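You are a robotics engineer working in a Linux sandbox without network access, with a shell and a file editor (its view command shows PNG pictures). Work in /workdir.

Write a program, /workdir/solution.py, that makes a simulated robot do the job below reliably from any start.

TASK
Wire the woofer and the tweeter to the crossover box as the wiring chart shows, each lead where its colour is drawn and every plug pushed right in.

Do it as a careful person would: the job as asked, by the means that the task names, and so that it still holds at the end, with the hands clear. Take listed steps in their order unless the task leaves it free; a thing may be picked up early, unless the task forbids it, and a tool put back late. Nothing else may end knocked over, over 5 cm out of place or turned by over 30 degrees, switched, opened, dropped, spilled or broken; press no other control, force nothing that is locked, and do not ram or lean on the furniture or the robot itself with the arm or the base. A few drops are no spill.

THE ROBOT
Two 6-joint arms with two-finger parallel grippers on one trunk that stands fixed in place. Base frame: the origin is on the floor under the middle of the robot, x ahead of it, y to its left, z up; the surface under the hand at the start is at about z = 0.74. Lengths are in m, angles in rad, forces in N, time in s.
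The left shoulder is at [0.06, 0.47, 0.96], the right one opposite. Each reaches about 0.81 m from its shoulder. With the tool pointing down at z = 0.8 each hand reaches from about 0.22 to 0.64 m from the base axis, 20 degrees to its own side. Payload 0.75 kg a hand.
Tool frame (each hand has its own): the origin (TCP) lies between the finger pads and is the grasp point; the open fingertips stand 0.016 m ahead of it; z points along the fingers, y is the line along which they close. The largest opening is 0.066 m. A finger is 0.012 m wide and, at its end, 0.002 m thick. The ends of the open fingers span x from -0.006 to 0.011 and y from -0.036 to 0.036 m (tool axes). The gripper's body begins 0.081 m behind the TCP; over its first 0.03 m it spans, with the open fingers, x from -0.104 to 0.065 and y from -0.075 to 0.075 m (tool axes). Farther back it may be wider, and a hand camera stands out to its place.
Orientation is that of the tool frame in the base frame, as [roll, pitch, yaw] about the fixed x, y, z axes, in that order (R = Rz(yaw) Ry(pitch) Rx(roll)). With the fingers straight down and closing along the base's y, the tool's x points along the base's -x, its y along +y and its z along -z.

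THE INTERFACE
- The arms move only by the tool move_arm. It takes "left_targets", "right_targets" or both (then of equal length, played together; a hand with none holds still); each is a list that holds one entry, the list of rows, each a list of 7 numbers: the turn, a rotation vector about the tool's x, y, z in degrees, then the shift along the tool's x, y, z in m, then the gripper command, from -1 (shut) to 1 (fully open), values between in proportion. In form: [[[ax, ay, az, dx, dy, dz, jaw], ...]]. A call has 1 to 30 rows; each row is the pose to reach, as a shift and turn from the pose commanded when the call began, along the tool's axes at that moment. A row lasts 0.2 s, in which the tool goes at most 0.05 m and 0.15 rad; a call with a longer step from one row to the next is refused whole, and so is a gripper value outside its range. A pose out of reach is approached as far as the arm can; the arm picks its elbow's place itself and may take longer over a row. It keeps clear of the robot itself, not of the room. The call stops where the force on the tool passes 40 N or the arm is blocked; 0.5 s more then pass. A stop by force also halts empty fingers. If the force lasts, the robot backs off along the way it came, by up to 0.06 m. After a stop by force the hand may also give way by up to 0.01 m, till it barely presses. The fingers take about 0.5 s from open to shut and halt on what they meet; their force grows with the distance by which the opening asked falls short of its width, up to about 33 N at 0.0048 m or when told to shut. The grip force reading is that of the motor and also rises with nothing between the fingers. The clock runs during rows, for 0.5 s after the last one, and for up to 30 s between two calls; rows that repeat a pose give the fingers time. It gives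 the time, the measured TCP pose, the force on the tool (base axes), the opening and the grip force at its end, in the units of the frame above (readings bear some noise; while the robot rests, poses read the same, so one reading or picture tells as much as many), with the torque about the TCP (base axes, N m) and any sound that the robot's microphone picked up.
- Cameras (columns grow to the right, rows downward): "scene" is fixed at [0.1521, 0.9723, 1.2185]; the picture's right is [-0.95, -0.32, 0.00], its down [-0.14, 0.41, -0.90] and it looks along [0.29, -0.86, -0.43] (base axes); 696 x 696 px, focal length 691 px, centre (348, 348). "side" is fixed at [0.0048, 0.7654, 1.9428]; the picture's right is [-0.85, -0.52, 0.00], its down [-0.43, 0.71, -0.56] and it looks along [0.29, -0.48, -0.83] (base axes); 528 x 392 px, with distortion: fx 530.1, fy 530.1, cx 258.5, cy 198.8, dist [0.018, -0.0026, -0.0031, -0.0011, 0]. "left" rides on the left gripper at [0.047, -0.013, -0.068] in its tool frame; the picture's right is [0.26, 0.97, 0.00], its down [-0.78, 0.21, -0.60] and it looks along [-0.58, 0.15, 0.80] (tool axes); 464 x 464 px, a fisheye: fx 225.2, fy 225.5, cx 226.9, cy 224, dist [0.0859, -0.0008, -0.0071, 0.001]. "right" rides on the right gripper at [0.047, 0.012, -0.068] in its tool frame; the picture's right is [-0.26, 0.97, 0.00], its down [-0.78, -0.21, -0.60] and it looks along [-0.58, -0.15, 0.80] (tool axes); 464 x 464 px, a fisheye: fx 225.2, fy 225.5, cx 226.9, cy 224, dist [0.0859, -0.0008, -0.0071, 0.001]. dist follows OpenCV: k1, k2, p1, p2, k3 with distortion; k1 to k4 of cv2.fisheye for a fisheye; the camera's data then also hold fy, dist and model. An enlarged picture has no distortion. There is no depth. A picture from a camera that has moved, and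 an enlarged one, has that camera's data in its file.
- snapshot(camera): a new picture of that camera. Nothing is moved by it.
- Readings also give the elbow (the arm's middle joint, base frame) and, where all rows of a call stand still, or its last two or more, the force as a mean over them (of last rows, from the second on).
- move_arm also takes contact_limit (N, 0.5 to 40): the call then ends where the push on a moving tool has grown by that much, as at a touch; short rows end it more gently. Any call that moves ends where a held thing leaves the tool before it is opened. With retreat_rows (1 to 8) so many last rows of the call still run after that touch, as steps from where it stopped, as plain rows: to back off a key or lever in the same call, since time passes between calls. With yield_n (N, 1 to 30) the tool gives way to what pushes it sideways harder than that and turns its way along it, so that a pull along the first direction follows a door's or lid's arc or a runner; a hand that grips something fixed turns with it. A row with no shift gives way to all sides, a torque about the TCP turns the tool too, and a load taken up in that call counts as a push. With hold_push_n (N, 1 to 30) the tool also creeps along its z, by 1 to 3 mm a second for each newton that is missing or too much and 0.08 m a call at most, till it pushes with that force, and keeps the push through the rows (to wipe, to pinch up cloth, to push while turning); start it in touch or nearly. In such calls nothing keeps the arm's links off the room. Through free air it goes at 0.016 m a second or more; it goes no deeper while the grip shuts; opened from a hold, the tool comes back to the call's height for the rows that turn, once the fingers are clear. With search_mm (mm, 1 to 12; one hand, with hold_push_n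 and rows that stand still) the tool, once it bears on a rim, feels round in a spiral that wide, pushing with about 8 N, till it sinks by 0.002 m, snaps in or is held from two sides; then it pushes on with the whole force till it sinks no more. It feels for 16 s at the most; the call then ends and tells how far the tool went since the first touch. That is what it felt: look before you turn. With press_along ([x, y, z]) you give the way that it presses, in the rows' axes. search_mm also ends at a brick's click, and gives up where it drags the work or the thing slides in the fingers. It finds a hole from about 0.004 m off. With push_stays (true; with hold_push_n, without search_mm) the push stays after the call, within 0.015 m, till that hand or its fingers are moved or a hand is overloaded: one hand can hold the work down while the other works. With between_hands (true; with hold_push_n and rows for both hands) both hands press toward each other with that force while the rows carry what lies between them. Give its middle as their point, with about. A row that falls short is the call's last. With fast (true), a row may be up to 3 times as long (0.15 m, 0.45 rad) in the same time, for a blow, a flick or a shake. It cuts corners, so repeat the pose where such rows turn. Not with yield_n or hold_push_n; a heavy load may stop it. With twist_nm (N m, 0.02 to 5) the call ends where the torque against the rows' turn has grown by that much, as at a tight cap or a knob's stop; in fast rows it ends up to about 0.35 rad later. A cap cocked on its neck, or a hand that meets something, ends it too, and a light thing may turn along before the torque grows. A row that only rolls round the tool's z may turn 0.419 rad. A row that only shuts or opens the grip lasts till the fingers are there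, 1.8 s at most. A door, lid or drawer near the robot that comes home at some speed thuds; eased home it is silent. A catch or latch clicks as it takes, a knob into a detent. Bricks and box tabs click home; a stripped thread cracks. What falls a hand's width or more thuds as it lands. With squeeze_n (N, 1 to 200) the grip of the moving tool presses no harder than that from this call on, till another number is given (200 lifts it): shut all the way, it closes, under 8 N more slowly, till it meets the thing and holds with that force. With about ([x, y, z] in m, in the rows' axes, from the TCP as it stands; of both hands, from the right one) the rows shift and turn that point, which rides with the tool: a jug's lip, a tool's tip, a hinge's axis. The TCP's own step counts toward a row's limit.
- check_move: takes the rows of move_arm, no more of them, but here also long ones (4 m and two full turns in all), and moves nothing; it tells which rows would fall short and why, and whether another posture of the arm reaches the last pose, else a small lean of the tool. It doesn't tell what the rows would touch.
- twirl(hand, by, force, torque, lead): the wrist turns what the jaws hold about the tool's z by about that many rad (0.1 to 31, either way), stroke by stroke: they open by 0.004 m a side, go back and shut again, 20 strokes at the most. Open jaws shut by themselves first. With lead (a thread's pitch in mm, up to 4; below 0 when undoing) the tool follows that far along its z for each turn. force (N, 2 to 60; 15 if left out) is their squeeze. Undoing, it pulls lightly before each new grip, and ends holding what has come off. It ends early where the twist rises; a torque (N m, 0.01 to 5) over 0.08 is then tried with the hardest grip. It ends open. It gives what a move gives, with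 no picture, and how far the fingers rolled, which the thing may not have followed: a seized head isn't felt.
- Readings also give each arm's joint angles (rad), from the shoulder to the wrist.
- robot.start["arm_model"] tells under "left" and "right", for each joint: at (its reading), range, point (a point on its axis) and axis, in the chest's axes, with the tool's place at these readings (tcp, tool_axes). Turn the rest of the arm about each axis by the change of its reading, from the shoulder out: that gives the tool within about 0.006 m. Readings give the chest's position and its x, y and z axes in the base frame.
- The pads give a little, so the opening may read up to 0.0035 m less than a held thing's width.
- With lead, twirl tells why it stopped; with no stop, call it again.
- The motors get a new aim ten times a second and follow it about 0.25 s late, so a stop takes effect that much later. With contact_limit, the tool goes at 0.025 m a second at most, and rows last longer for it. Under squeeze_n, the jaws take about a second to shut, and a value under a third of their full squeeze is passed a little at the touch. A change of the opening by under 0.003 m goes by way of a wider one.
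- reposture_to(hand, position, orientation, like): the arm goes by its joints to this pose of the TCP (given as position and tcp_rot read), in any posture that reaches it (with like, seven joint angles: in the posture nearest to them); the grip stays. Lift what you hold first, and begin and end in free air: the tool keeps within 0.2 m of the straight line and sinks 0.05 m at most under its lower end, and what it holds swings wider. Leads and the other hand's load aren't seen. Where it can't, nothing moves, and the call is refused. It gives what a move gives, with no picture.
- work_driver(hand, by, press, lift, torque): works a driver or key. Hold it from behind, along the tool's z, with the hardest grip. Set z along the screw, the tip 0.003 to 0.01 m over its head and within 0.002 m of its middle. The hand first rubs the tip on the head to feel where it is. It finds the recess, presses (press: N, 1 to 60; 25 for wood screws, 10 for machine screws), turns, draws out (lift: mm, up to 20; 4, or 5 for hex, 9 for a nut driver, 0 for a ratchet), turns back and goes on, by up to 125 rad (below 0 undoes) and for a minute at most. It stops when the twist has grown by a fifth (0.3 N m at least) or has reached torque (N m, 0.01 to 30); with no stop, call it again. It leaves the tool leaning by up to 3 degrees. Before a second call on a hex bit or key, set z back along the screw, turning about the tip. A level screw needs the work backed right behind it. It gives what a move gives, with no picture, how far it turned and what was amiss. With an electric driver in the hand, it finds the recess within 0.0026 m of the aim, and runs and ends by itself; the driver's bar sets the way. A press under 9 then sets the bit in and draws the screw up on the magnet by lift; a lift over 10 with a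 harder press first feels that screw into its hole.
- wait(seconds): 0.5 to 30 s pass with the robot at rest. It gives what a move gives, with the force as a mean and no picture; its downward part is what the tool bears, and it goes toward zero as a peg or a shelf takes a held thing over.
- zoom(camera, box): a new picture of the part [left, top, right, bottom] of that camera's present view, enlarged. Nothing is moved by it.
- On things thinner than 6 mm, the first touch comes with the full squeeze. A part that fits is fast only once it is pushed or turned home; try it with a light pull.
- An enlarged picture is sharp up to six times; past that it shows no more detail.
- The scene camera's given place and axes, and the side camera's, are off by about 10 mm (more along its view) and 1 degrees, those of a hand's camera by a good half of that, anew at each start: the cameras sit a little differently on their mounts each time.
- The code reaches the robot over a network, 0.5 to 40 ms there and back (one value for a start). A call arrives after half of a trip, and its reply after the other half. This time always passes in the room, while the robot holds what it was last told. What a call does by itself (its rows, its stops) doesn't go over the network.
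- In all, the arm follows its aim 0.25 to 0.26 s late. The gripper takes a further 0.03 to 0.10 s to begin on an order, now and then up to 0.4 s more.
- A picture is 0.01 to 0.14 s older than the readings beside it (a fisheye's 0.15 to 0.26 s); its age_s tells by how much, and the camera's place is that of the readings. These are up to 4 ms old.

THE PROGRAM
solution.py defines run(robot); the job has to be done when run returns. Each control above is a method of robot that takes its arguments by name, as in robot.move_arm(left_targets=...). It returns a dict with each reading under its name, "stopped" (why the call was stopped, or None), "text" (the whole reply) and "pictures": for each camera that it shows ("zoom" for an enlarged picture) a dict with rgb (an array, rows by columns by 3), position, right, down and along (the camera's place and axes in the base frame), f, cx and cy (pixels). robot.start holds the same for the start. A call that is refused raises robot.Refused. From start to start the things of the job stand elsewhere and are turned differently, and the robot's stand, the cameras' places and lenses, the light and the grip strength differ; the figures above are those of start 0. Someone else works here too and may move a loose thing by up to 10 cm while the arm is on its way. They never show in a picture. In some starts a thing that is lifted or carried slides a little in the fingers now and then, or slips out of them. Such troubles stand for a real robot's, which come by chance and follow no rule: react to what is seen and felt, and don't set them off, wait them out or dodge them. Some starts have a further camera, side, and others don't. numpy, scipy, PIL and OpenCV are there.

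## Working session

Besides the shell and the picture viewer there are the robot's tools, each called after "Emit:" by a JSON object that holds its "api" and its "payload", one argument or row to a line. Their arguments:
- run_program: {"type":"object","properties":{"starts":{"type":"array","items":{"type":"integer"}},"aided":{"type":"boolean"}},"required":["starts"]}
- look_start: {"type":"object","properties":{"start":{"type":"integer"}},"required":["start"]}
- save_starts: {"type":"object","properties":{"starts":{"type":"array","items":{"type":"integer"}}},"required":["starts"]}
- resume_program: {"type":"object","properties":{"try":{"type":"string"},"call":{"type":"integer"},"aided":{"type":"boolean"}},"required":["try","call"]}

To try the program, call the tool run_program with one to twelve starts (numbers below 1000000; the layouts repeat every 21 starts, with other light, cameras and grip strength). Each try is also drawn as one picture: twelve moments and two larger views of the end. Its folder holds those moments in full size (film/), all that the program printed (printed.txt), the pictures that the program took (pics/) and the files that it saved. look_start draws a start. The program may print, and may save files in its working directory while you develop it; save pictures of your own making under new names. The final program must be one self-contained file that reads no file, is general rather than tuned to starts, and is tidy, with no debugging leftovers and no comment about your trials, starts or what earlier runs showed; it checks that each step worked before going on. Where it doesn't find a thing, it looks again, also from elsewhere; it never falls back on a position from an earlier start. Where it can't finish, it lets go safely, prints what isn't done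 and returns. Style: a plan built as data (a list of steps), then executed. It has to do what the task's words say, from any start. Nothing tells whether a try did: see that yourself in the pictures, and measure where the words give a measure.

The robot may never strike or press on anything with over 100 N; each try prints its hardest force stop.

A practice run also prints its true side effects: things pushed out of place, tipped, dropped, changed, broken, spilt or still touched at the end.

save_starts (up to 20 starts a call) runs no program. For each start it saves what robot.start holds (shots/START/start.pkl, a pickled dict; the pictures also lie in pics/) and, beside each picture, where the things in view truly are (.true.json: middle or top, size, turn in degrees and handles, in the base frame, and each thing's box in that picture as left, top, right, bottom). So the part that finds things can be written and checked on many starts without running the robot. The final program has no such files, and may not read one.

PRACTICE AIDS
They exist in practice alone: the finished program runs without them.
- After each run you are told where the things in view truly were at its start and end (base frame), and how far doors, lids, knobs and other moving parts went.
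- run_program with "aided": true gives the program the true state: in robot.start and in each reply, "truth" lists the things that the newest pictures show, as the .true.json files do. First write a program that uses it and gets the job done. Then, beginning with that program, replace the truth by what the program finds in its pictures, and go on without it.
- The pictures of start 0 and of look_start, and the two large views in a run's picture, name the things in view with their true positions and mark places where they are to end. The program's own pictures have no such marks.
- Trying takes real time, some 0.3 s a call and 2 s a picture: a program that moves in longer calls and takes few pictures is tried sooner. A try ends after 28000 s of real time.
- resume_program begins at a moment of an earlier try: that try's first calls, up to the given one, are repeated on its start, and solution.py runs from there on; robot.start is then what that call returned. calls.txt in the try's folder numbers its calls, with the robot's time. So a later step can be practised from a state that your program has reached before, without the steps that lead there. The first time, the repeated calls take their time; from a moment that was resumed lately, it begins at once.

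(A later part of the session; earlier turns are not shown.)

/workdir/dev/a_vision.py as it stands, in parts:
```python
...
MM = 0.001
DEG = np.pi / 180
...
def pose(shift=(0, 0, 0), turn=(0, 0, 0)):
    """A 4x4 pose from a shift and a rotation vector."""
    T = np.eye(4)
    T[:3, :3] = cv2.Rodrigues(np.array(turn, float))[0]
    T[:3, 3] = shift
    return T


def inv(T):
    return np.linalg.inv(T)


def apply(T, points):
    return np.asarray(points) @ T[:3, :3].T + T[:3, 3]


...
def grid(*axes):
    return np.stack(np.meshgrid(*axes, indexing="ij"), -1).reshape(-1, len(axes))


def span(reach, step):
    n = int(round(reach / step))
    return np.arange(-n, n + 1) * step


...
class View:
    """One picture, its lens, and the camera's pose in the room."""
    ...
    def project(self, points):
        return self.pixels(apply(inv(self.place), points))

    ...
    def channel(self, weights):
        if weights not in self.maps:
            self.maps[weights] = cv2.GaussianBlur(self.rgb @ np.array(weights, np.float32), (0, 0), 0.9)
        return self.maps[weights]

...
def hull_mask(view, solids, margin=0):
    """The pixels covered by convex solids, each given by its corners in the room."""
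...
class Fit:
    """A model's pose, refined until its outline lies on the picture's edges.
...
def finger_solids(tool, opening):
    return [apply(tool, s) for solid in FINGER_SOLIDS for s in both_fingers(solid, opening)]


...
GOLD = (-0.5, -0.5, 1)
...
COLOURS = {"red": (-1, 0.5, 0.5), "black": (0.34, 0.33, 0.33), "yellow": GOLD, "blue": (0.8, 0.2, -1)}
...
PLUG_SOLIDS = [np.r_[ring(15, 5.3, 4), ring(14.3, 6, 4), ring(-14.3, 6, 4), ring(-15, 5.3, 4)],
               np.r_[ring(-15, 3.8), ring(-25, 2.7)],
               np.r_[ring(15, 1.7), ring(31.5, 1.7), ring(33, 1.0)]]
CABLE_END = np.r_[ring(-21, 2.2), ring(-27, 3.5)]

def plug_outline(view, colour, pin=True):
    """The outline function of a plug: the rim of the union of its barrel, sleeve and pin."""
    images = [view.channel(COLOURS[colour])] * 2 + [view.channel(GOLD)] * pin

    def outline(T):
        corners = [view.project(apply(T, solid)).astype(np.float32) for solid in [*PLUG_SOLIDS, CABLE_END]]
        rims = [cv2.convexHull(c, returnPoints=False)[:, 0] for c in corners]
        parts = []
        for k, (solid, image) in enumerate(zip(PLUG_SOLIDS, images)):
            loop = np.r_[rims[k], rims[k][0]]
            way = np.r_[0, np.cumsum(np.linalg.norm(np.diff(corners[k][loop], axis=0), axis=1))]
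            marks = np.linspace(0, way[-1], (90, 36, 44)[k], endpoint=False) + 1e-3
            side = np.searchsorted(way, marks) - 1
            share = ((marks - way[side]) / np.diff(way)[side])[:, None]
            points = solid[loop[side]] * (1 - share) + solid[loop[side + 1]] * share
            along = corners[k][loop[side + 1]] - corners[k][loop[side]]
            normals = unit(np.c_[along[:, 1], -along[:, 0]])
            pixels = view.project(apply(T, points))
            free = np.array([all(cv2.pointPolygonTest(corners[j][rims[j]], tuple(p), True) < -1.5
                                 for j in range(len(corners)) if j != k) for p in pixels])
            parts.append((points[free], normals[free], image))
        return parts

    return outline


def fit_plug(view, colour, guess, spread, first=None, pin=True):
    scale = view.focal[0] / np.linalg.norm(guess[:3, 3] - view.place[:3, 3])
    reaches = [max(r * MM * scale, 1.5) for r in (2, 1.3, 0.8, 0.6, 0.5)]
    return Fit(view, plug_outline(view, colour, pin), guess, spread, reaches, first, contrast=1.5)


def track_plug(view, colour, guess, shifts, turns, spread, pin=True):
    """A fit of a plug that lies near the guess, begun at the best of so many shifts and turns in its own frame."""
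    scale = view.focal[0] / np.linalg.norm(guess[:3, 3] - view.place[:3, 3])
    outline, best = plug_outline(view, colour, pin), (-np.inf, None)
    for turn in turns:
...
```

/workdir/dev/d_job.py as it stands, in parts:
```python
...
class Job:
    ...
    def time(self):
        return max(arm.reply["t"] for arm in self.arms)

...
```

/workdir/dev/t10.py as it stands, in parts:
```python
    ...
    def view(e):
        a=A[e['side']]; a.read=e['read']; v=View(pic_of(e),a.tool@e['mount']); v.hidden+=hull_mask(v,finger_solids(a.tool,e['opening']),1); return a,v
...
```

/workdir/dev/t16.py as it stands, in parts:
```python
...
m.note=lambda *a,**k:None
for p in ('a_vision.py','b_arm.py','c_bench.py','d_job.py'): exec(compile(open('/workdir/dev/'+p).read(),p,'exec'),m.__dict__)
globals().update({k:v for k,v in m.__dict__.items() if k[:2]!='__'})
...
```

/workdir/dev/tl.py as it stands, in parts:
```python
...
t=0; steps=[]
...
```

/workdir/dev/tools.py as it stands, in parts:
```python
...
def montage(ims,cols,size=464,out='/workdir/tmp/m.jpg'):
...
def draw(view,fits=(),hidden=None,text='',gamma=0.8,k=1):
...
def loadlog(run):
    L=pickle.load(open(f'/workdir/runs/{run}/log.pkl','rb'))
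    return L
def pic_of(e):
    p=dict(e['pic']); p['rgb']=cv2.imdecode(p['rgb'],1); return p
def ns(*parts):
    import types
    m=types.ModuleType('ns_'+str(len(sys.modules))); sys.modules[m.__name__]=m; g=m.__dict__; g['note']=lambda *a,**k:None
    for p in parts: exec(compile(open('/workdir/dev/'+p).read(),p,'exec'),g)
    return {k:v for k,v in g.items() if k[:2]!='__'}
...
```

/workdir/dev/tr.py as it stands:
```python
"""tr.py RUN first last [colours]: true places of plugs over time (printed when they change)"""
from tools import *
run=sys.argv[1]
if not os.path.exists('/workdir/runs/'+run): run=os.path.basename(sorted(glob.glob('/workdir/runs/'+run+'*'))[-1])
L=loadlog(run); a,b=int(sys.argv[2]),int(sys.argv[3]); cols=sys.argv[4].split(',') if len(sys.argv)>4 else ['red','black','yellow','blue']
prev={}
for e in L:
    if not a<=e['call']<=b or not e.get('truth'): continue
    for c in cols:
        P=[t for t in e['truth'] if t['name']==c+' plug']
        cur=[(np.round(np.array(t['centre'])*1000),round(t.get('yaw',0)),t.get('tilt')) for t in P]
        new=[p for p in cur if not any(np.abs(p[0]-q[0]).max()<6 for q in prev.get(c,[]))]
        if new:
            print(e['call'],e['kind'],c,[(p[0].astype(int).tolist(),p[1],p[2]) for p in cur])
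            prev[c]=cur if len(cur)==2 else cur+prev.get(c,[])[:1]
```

View /workdir/tmp/m.jpg

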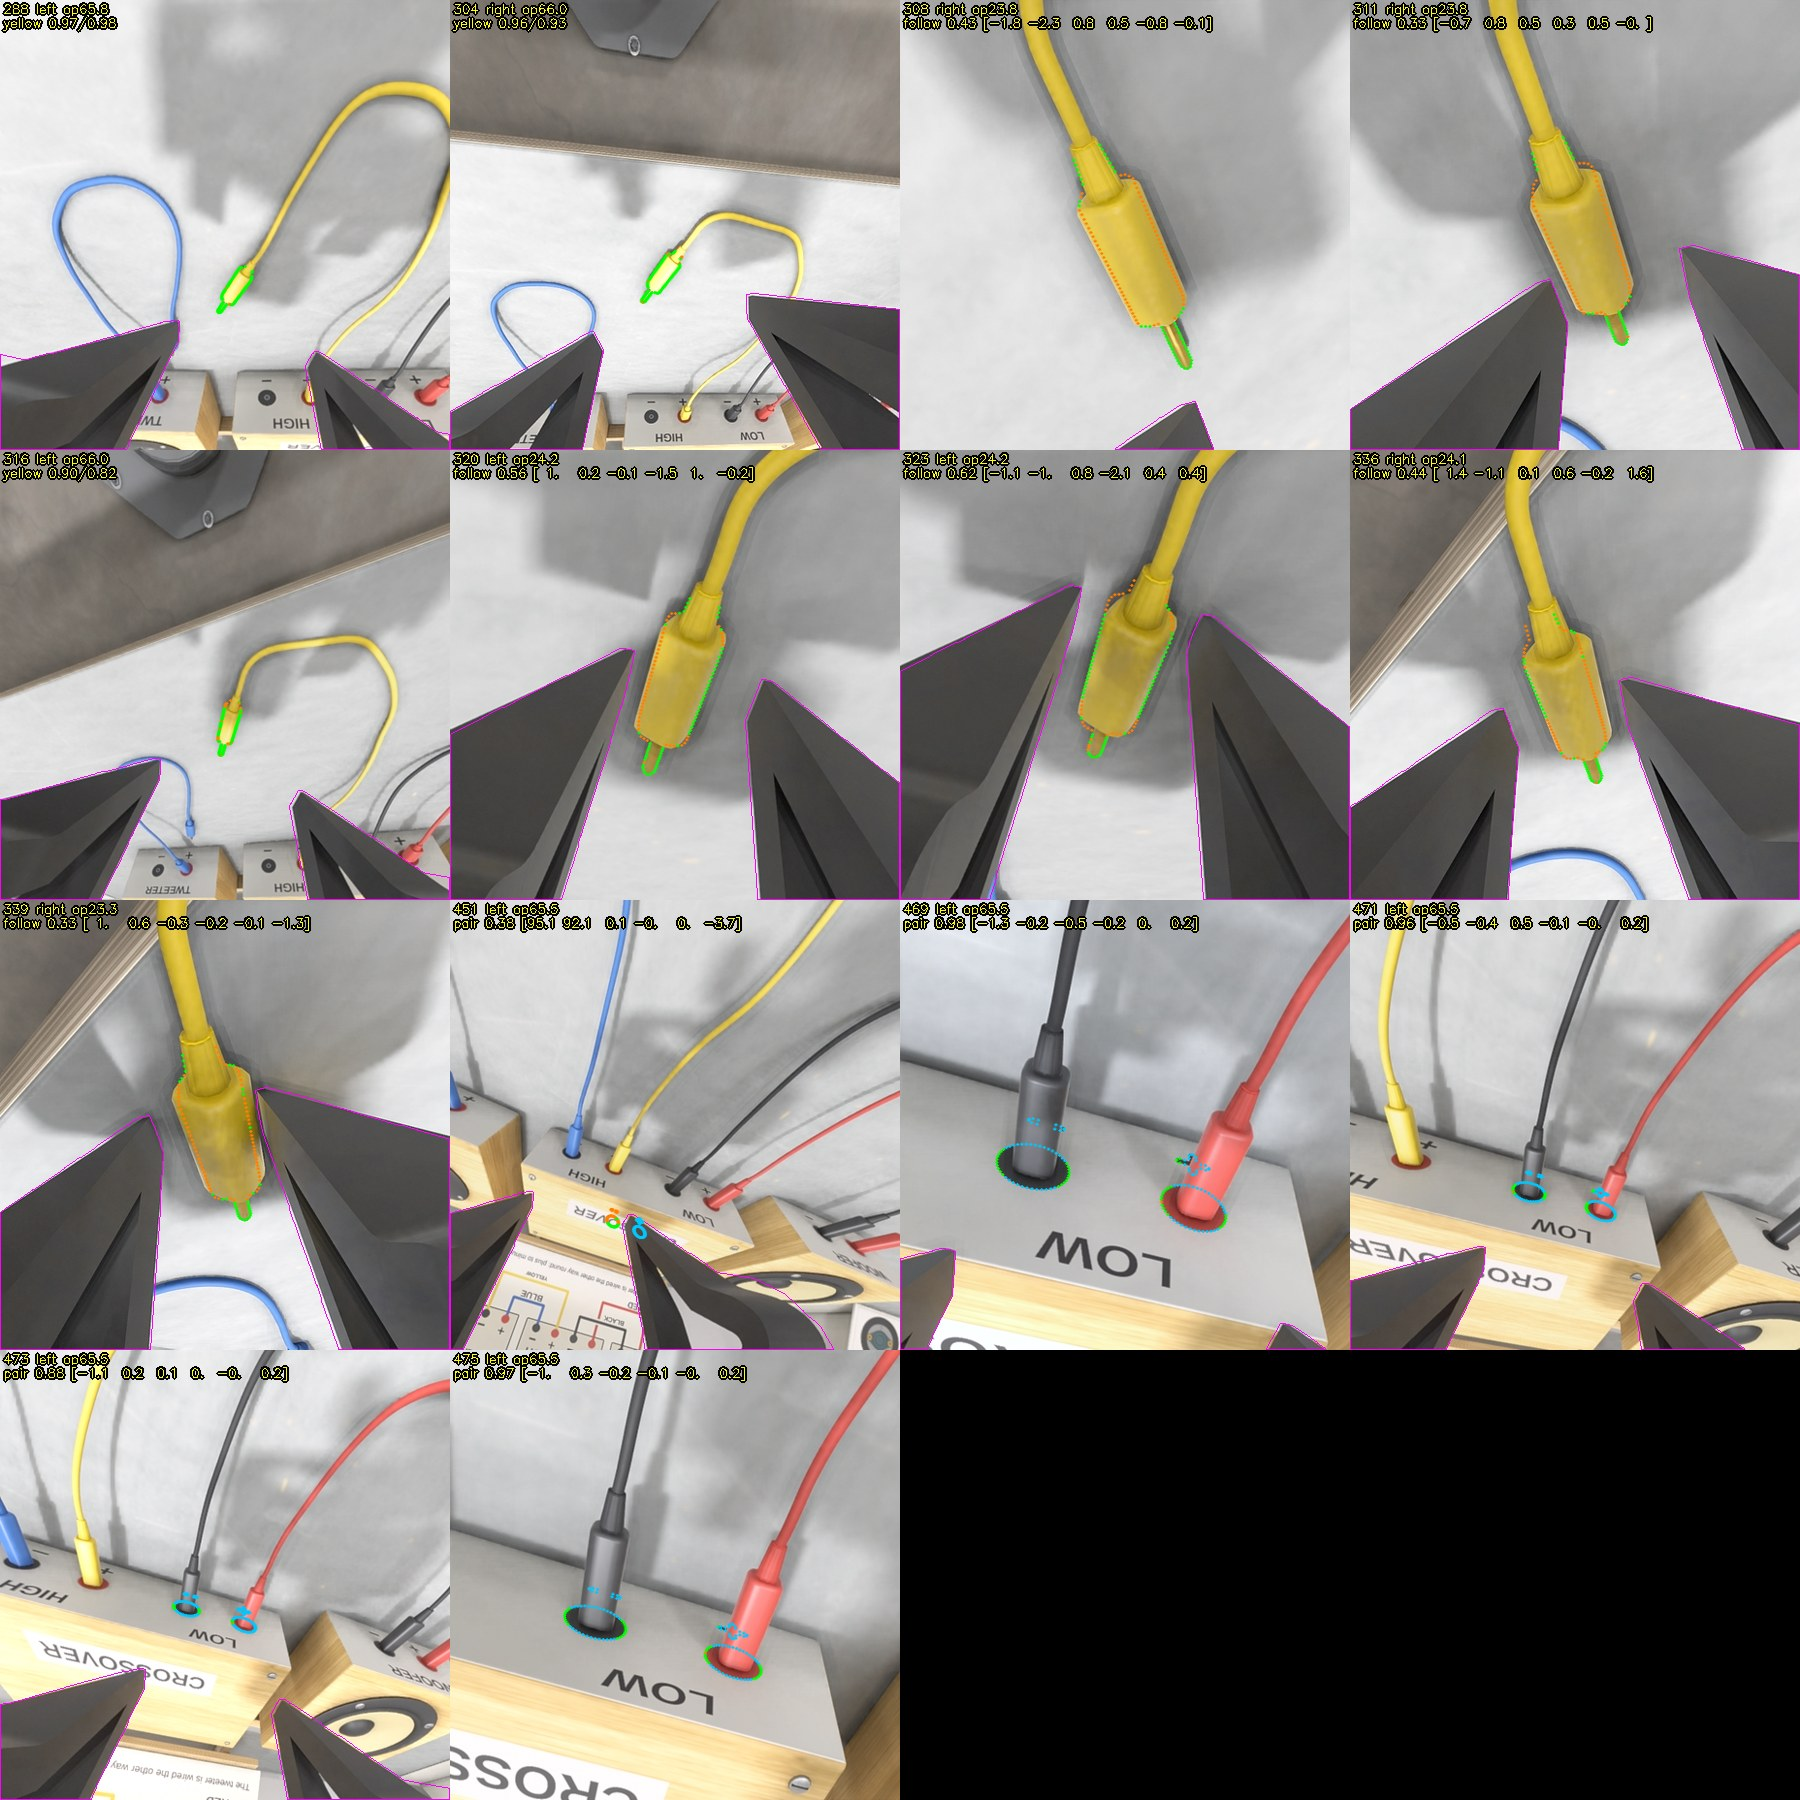

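```bash
cd /workdir/dev; python3 - <<'EOF'
from tools import *
for run,a,b in (('015_start27',390,398),('015_start27',619,626),('015_start34',623,631)):
    L=loadlog(run); print(run)
    for e in L:
        if a<=e['call']<=b and e['kind']=='send':
            r=e['reply']; s=e['side']
            print(e['call'],np.round(r[s+'_position'],4),'op',round(r[s+'_grip_width']*1000,1),'F',r[s+'_wrist_force'],r.get('heard'),(r['stopped'] or '')[:60], [(t['centre'],t.get('tilt')) for t in (e['truth'] or []) if t['name'] in('blue plug',) ] if run[-2:]=='27' and a<400 else '')
ops=[]
for run in sorted(os.listdir('../runs')):
    if run[:3] in('014','015'):
        L=loadlog(run); o=[]
        for i,e in enumerate(L):
            if e['kind']=='fit' and e['what']=='hold':
                j=i
                while L[j]['kind']!='look': j-=1
                o.append(round(L[j]['opening']*1000,1))
        ff=[e['reply'][e['side']+'_finger_force'] for e in L if e['kind']=='send']
        print(run,o[::2],'grip',np.percentile(ff,90))
EOF
python3 tr.py 015_start32 0 200 red | head -30; python3 tl.py 015_start32 0 200 | head -30;  python3 show.py 015_start34 623,627,633,636 4 450
```

```text
015_start27
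390 [0.56 0.04 0.79] op 11.6 F [-16.5, -11.5, -5.1] None  [([0.562, 0.045, 0.781], 88), ([0.561, -0.096, 0.78], 90)]
391 [0.56 0.04 0.79] op 11.6 F [-13.0, -5.4, -5.3] None  [([0.563, 0.045, 0.781], 88), ([0.561, -0.096, 0.78], 90)]
392 [0.56 0.04 0.79] op 11.5 F [-24.6, -19.9, -9.6] None  [([0.563, 0.046, 0.784], 86), ([0.561, -0.096, 0.78], 90)]
393 [0.56 0.04 0.79] op 11.5 F [-18.7, -12.5, -7.8] None  [([0.563, 0.046, 0.784], 86), ([0.561, -0.096, 0.78], 90)]
394 [0.57 0.04 0.82] op 0.0 F [-4.9, -5.2, 1.0] snap stopped in row 3 (right hand): the held thing left the tool; [([0.564, 0.046, 0.78], 91), ([0.561, -0.096, 0.78], 90)]
395 [0.57 0.04 0.81] op 0.0 F [6.5, 7.8, -0.7] None  [([0.564, 0.046, 0.78], 91), ([0.561, -0.096, 0.78], 90)]
396 [0.57 0.04 0.81] op 0.0 F [6.1, 7.6, 0.0] None  [([0.564, 0.046, 0.78], 91), ([0.561, -0.096, 0.78], 90)]
397 [0.57 0.04 0.81] op 24.0 F [4.1, 3.8, 0.6] None  [([0.564, 0.046, 0.78], 91), ([0.561, -0.096, 0.78], 90)]
398 [0.56 0.04 0.86] op 24.0 F [8.8, 10.0, -1.6] None  [([0.564, 0.046, 0.78], 91), ([0.561, -0.096, 0.78], 90)]
015_start27
619 [ 0.54 -0.15  0.8 ] op 10.8 F [-9.7, -5.4, 1.3] None  
620 [ 0.54 -0.15  0.8 ] op 10.8 F [-12.9, -7.7, 0.7] None  
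621 [ 0.54 -0.15  0.8 ] op 10.9 F [-8.5, -0.7, 2.5] None  
622 [ 0.55 -0.15  0.8 ] op 0.0 F [-0.6, -1.4, 1.1] None stopped in row 3 (right hand): the held thing left the tool; 
623 [ 0.55 -0.15  0.8 ] op 0.0 F [0.2, 0.2, -0.9] None  
624 [ 0.55 -0.15  0.8 ] op 0.0 F [-0.1, 0.2, -0.4] None  
625 [ 0.55 -0.15  0.8 ] op 24.0 F [-3.0, -3.0, -0.2] None  
626 [ 0.54 -0.15  0.86] op 24.0 F [0.4, -0.9, -2.4] None  
015_start34
624 [0.48 0.64 0.83] op 1.0 F [1.0, 0.6, 1.3] None  
625 [0.48 0.62 0.78] op 1.7 F [-0.5, 1.2, 9.7] None  
626 [0.48 0.62 0.78] op 24.1 F [1.9, 2.0, 11.4] None  
628 [0.47 0.62 0.78] op 24.2 F [5.6, 3.8, 5.0] None  
629 [0.47 0.62 0.78] op 24.5 F [-2.1, -1.5, 5.6] None stopped in row 6 (left hand): the force on the tool passed i 
630 [0.47 0.62 0.78] op 24.5 F [-2.3, -1.9, 3.8] None  
631 [0.46 0.62 0.87] op 24.4 F [-0.4, -0.5, -1.9] None  
014_start0 [11.3, 11.2, 11.3, 11.2, 11.0, 11.1, 11.1, 11.5] grip 33.2
014_start1 [11.6, 11.4, 11.3, 11.3, 11.0, 11.1, 11.6, 11.4, 11.2] grip 24.3
014_start13 [10.9, 11.2, 11.5, 11.0, 11.3, 11.1, 11.3, 11.2] grip 33.3
014_start6 [11.3, 11.4, 11.3, 11.4, 11.4, 11.3, 11.2, 11.3, 11.3, 11.3, 11.0, 11.2] grip 31.3
015_start22 [11.4, 11.3, 11.3, 10.9, 11.0, 11.2, 11.4, 11.1] grip 33.38
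015_start23 [11.4, 11.3, 11.2, 11.2, 11.0, 11.3, 11.3, 12.9] grip 33.2
015_start27 [11.2, 11.5, 11.4, 11.7, 11.5, 11.4, 11.5, 11.4, 10.8] grip 20.240000000000002
015_start29 [11.2, 11.2, 11.3, 11.3, 11.3, 11.2, 11.4, 11.1] grip 33.3
015_start32 [11.4, 11.2, 13.0, 11.0, 11.3, 11.2, 11.0, 11.2, 11.3] grip 27.3
015_start34 [11.2, 11.0, 10.8, 11.0, 12.7] grip 32.8
1 send red [([497, 399, 746], -116, 90), ([462, 328, 746], -116, 90)]
55 send red [([462, 398, 791], -117, 91), ([462, 328, 746], -116, 90)]
57 send red [([449, 289, 858], -89, 92), ([456, 314, 747], 69, 90)]
58 send red [([482, 287, 854], -89, 92), ([457, 316, 746], 68, 90)]
60 send red [([461, 285, 778], -89, 91), ([454, 309, 747], 72, 90)]
62 send red [([468, 285, 781], -89, 91), ([455, 311, 747], 72, 90)]
64 send red [([477, 287, 780], -89, 91), ([457, 316, 746], 70, 90)]
67 send red [([483, 287, 780], -90, 91), ([457, 317, 746], 49, 90)]
70 send red [([489, 286, 779], -89, 91), ([457, 317, 746], 34, 90)]
75 send red [([495, 286, 779], -89, 92), ([457, 317, 746], -57, 90)]
146 send red [([498, 286, 780], -89, 90), ([416, 317, 787], -50, 90)]
147 send red [([498, 286, 780], -89, 90), ([420, 164, 816], -89, 91)]
148 send red [([498, 286, 780], -89, 90), ([419, 164, 777], -90, 90)]
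149 send red [([498, 286, 780], -89, 90), ([419, 162, 751], -89, 91)]
162 send red [([498, 286, 780], -89, 90), ([387, 157, 790], 74, 90)]
164 send red [([498, 286, 780], -89, 90), ([454, 118, 855], 84, 92)]
165 send red [([498, 286, 780], -89, 90), ([490, 114, 855], 86, 91)]
167 send red [([498, 286, 780], -89, 90), ([468, 115, 781], 85, 92)]
169 send red [([498, 286, 780], -89, 90), ([478, 115, 780], 82, 93)]
171 send red [([498, 286, 780], -89, 90), ([486, 115, 780], 83, 93)]
174 send red [([498, 286, 780], -89, 90), ([492, 114, 779], 82, 93)]
178 send red [([498, 286, 780], -89, 90), ([498, 114, 779], 82, 93)]
187 send red [([498, 286, 780], -89, 90), ([508, 114, 780], 78, 91)]
0 t=0 the hand cameras
4 t=8 the boxes
32 t=52 the chart
34 t=58 the leads
43 t=88 the red plug in woofer +
    46 hold left cost 0.17 lean -0 pitch 16
    62-78 run->[-2.4 -0.3 -0.2] push n=13 end [17.3 -0.5 -0.9] F [-17.   1.   7.] minFx -17 owed 12.9
    83 gap 0  1.00 [-0.1  0.   0.  -0.9  0.1  0.1]
83 t=143 the black plug in woofer -
    85 hold left cost 0.09 lean -0 pitch 16
    101-117 run->[-2.5 -0.1  0.3] push n=13 end [17.8  0.1 -0.4] F [-13.   1.   4.] minFx -13 owed 12.2
    122 gap 1  0.88 [-0.2  0.1  0.1  3.7 -0.1  0.6]
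122 t=193 the red plug in LOW +
    124 hold left cost 0.32 lean -0 pitch 16
    131 follow  red 0.18 [-2.3  2.1 -0.  -0.7  0.1  5.8]
    131 TROUBLE the red plug in LOW +: the red plug is not where it lay
133 t=210 the red plug in LOW +
    135 hold left cost 0.04 lean 0 pitch 8
    146 lay [415. 312. 786.] -> [415. 162.]
    153 hold left cost 0.09 lean -0 pitch 16
    157 follow  red 0.58 [-0.3  0.6  0.2 -0.1  0.2 -0. ]
    160 follow  red 0.66 [-0.4 -0.8  0.7 -1.3  0.3  0.6]
    163 hold  red 0.60 [ 0.3 -0.1 -0.8 -0.3 -0.3  0. ]
    168 hold  red 0.67 [-0.4 -0.3 -0.  -0.7  1.   0.2]
    169-188 run->[-1.6 -0.1  0.4] push n=16 end [21.8 -0.4 -1.4] F [-18.   6.   6.] minFx -22 owed 16.6
    193 gap 2  0.92 [ 0.1 -0.   0.   1.8  0.1  0.3]
193 t=298 the black plug in LOW -
    195 hold left cost 0.15 lean -10 pitch 16
t 637.4
3 pictures
```

View /workdir/tmp/m.jpg

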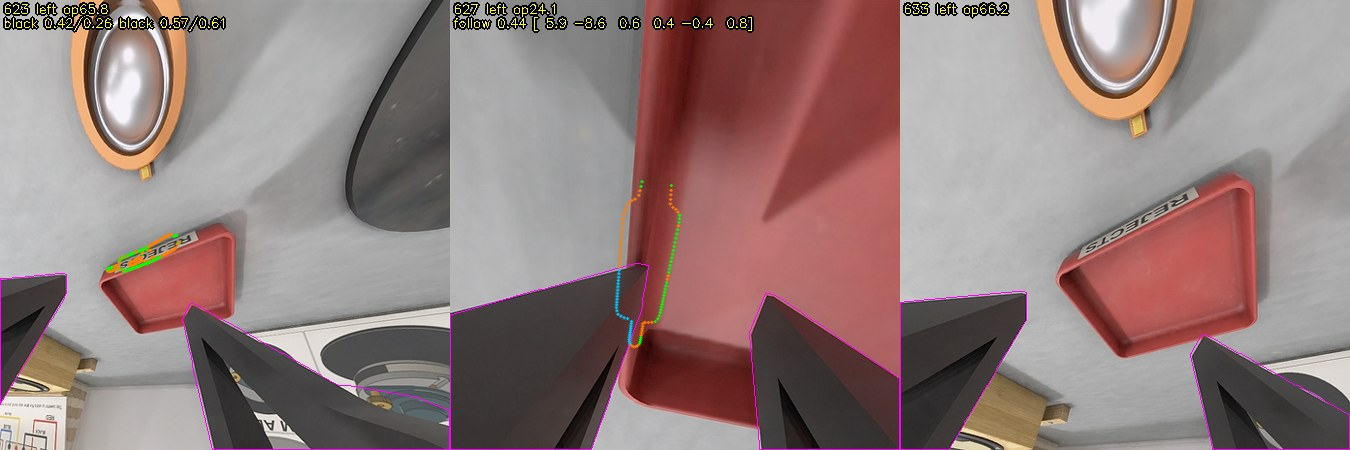

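```bash
cd /workdir/dev; cp a_vision.py b_arm.py c_bench.py d_job.py old/; python3 - <<'EOF'
s=open('a_vision.py').read()
s=s.replace('''def plug_outline(view, colour, pin=True):
    """The outline function of a plug: the rim of the union of its barrel, sleeve and pin."""
    images = [view.channel(COLOURS[colour])] * 2 + [view.channel(GOLD)] * pin

    def outline(T):
        corners = [view.project(apply(T, solid)).astype(np.float32) for solid in [*PLUG_SOLIDS, CABLE_END]]
        rims = [cv2.convexHull(c, returnPoints=False)[:, 0] for c in corners]
        parts = []
        for k, (solid, image) in enumerate(zip(PLUG_SOLIDS, images)):''','''def plug_outline(view, colour, pin=True, roll=15 * DEG):
    """The outline function of a plug: the rim of the union of its sleeve, pin and barrel, which is rolled that far."""
    images = [view.channel(COLOURS[colour])] * 2 + [view.channel(GOLD)] * pin
    solids = [apply(pose(turn=(roll, 0, 0)), solid) for solid in [*PLUG_SOLIDS, CABLE_END]]

    def outline(T):
        corners = [view.project(apply(T, solid)).astype(np.float32) for solid in solids]
        rims = [cv2.convexHull(c, returnPoints=False)[:, 0] for c in corners]
        parts = []
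        for k, (solid, image) in enumerate(zip(solids, images)):''')
s=s.replace('''def fit_plug(view, colour, guess, spread, first=None, pin=True):
    scale = view.focal[0] / np.linalg.norm(guess[:3, 3] - view.place[:3, 3])
    reaches = [max(r * MM * scale, 1.5) for r in (2, 1.3, 0.8, 0.6, 0.5)]
    return Fit(view, plug_outline(view, colour, pin), guess, spread, reaches, first, contrast=1.5)
''','''def fit_plug(view, colour, guess, spread, first=None, pin=True):
    """The best fit of a plug, whose squarish barrel may be rolled any way."""
    scale = view.focal[0] / np.linalg.norm(guess[:3, 3] - view.place[:3, 3])
    reaches, fits = [max(r * MM * scale, 1.5) for r in (2, 1.3, 0.8, 0.6, 0.5)], []
    for roll in np.array([0, 15, -15, 30, -30, 45]) * DEG:
        fits.append(Fit(view, plug_outline(view, colour, pin, roll), guess, spread, reaches, first, contrast=1.5))
        if fits[-1].share > 0.88:
            break
    return max(fits, key=lambda fit: fit.share)
''')
open('a_vision.py','w').write(s)
EOF
cat > t21.py <<'EOF'
"""refits of the close looks with the new vision code"""
from tools import *
import time
g=ns('a_vision.py'); globals().update(g)
ims=[]
for run in sys.argv[1:]:
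    L=loadlog(run); out=[]
    for i,e in enumerate(L):
        if e['kind']=='fit' and e['what'] in('follow','hold'):
            j=i
            while L[j]['kind']!='look': j-=1
            k=L[j]; v=View(pic_of(k),k['tool']@k['mount']); v.hidden+=hull_mask(v,finger_solids(k['tool'],k['opening']),1)
            guess=e['pose']@inv(pose(e['change'][:3],e['change'][3:])); t=time.time()
            if e['what']=='follow':
                reach=8*MM
                f=track_plug(v,e['colour'],guess,grid(span(reach,MM),span(reach,MM),[0]),grid([0],[0],span(9*DEG,3*DEG)),[reach,reach,1.2*MM,3*DEG,1.5*DEG,6*DEG])
            else: f=fit_plug(v,e['colour'],guess,[1.5*MM,.3*MM,.7*MM,2*DEG,1.5*DEG,.7*DEG])
            out.append((e['call'],e['what'],e['colour'],e['share'],f.share,np.linalg.norm(f.pose[:3,3]-e['pose'][:3,3])*1000,time.time()-t))
            if f.share<0.62: ims.append(draw(v,[f],text=f"{run} {e['call']} {e['what']} {e['share']:.2f}->{f.share:.2f}",gamma=.7))
    print(run,'n',len(out),'time',np.mean([o[-1] for o in out]).round(2),'moved',np.percentile([o[5] for o in out],[50,90,100]))
    print('  ',[(o[0],o[1][0],o[2],round(float(o[3]),2),round(float(o[4]),2)) for o in out if min(o[3],o[4])<0.66])
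if ims: montage(ims[:20],5,360)
print(len(ims))
EOF
python3 t21.py 015_start23 015_start34 015_start32 015_start27 015_start29
```

```text
015_start23 n 74 time 0.32 moved [0.96 4.06 7.9 ]
   [(308, 'f', 'yellow', 0.43, 1.0), (311, 'f', 'yellow', 0.33, 1.0), (320, 'f', 'yellow', 0.56, 0.98), (323, 'f', 'yellow', 0.62, 0.98), (336, 'f', 'yellow', 0.44, 0.98), (339, 'f', 'yellow', 0.33, 0.99), (350, 'f', 'yellow', 0.41, 0.99), (353, 'f', 'yellow', 0.36, 0.97), (362, 'f', 'yellow', 0.47, 0.98), (365, 'f', 'yellow', 0.46, 0.97), (378, 'f', 'yellow', 0.4, 0.95), (381, 'f', 'yellow', 0.3, 0.98), (498, 'f', 'yellow', 0.46, 0.96), (501, 'f', 'yellow', 0.37, 1.0), (511, 'f', 'yellow', 0.48, 0.97), (514, 'f', 'yellow', 0.42, 0.97), (525, 'f', 'yellow', 0.43, 0.98), (528, 'f', 'yellow', 0.41, 0.97), (530, 'f', 'yellow', 0.53, 0.98), (547, 'f', 'yellow', 0.47, 0.99), (550, 'f', 'yellow', 0.47, 0.98), (552, 'f', 'yellow', 0.62, 0.96), (554, 'f', 'yellow', 0.62, 0.99), (567, 'f', 'yellow', 0.34, 0.94), (616, 'f', 'yellow', 0.45, 1.0), (619, 'f', 'yellow', 0.33, 0.98), (629, 'f', 'yellow', 0.46, 0.95), (632, 'f', 'yellow', 0.47, 0.98), (634, 'f', 'yellow', 0.47, 0.99), (647, 'f', 'yellow', 0.43, 0.97), (650, 'f', 'yellow', 0.46, 1.0), (652, 'f', 'yellow', 0.54, 0.97), (654, 'f', 'yellow', 0.53, 0.88), (657, 'h', 'yellow', 0.48, 0.93), (670, 'f', 'yellow', 0.4, 0.97), (673, 'f', 'yellow', 0.44, 0.98), (676, 'h', 'yellow', 0.47, 1.0), (691, 'f', 'yellow', 0.45, 0.93), (694, 'f', 'yellow', 0.45, 0.97), (696, 'f', 'yellow', 0.43, 0.93), (698, 'f', 'yellow', 0.56, 0.98), (711, 'f', 'yellow', 0.4, 0.88)]
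015_start34 n 33 time 0.27 moved [ 0.06  2.   14.92]
   [(132, 'f', 'red', 0.51, 0.72), (134, 'f', 'red', 0.55, 0.74), (277, 'f', 'yellow', 0.4, 0.53), (280, 'f', 'yellow', 0.32, 0.39), (288, 'f', 'yellow', 0.53, 0.57), (291, 'f', 'yellow', 0.56, 0.56), (313, 'f', 'yellow', 0.59, 0.99), (316, 'f', 'yellow', 0.51, 0.97), (319, 'h', 'yellow', 0.63, 1.0), (324, 'h', 'yellow', 0.61, 1.0), (627, 'f', 'black', 0.44, 0.35), (847, 'f', 'black', 0.28, 0.33)]
015_start32 n 38 time 0.2 moved [0.02 0.37 1.31]
   [(131, 'f', 'red', 0.18, 0.16), (157, 'f', 'red', 0.58, 0.99), (163, 'h', 'red', 0.6, 1.0)]
015_start27 n 39 time 0.19 moved [0.03 0.93 5.85]
   [(587, 'h', 'yellow', 0.6, 0.6), (592, 'h', 'yellow', 0.85, 0.5)]
015_start29 n 37 time 0.19 moved [0.02 0.12 2.21]
   []
9
```

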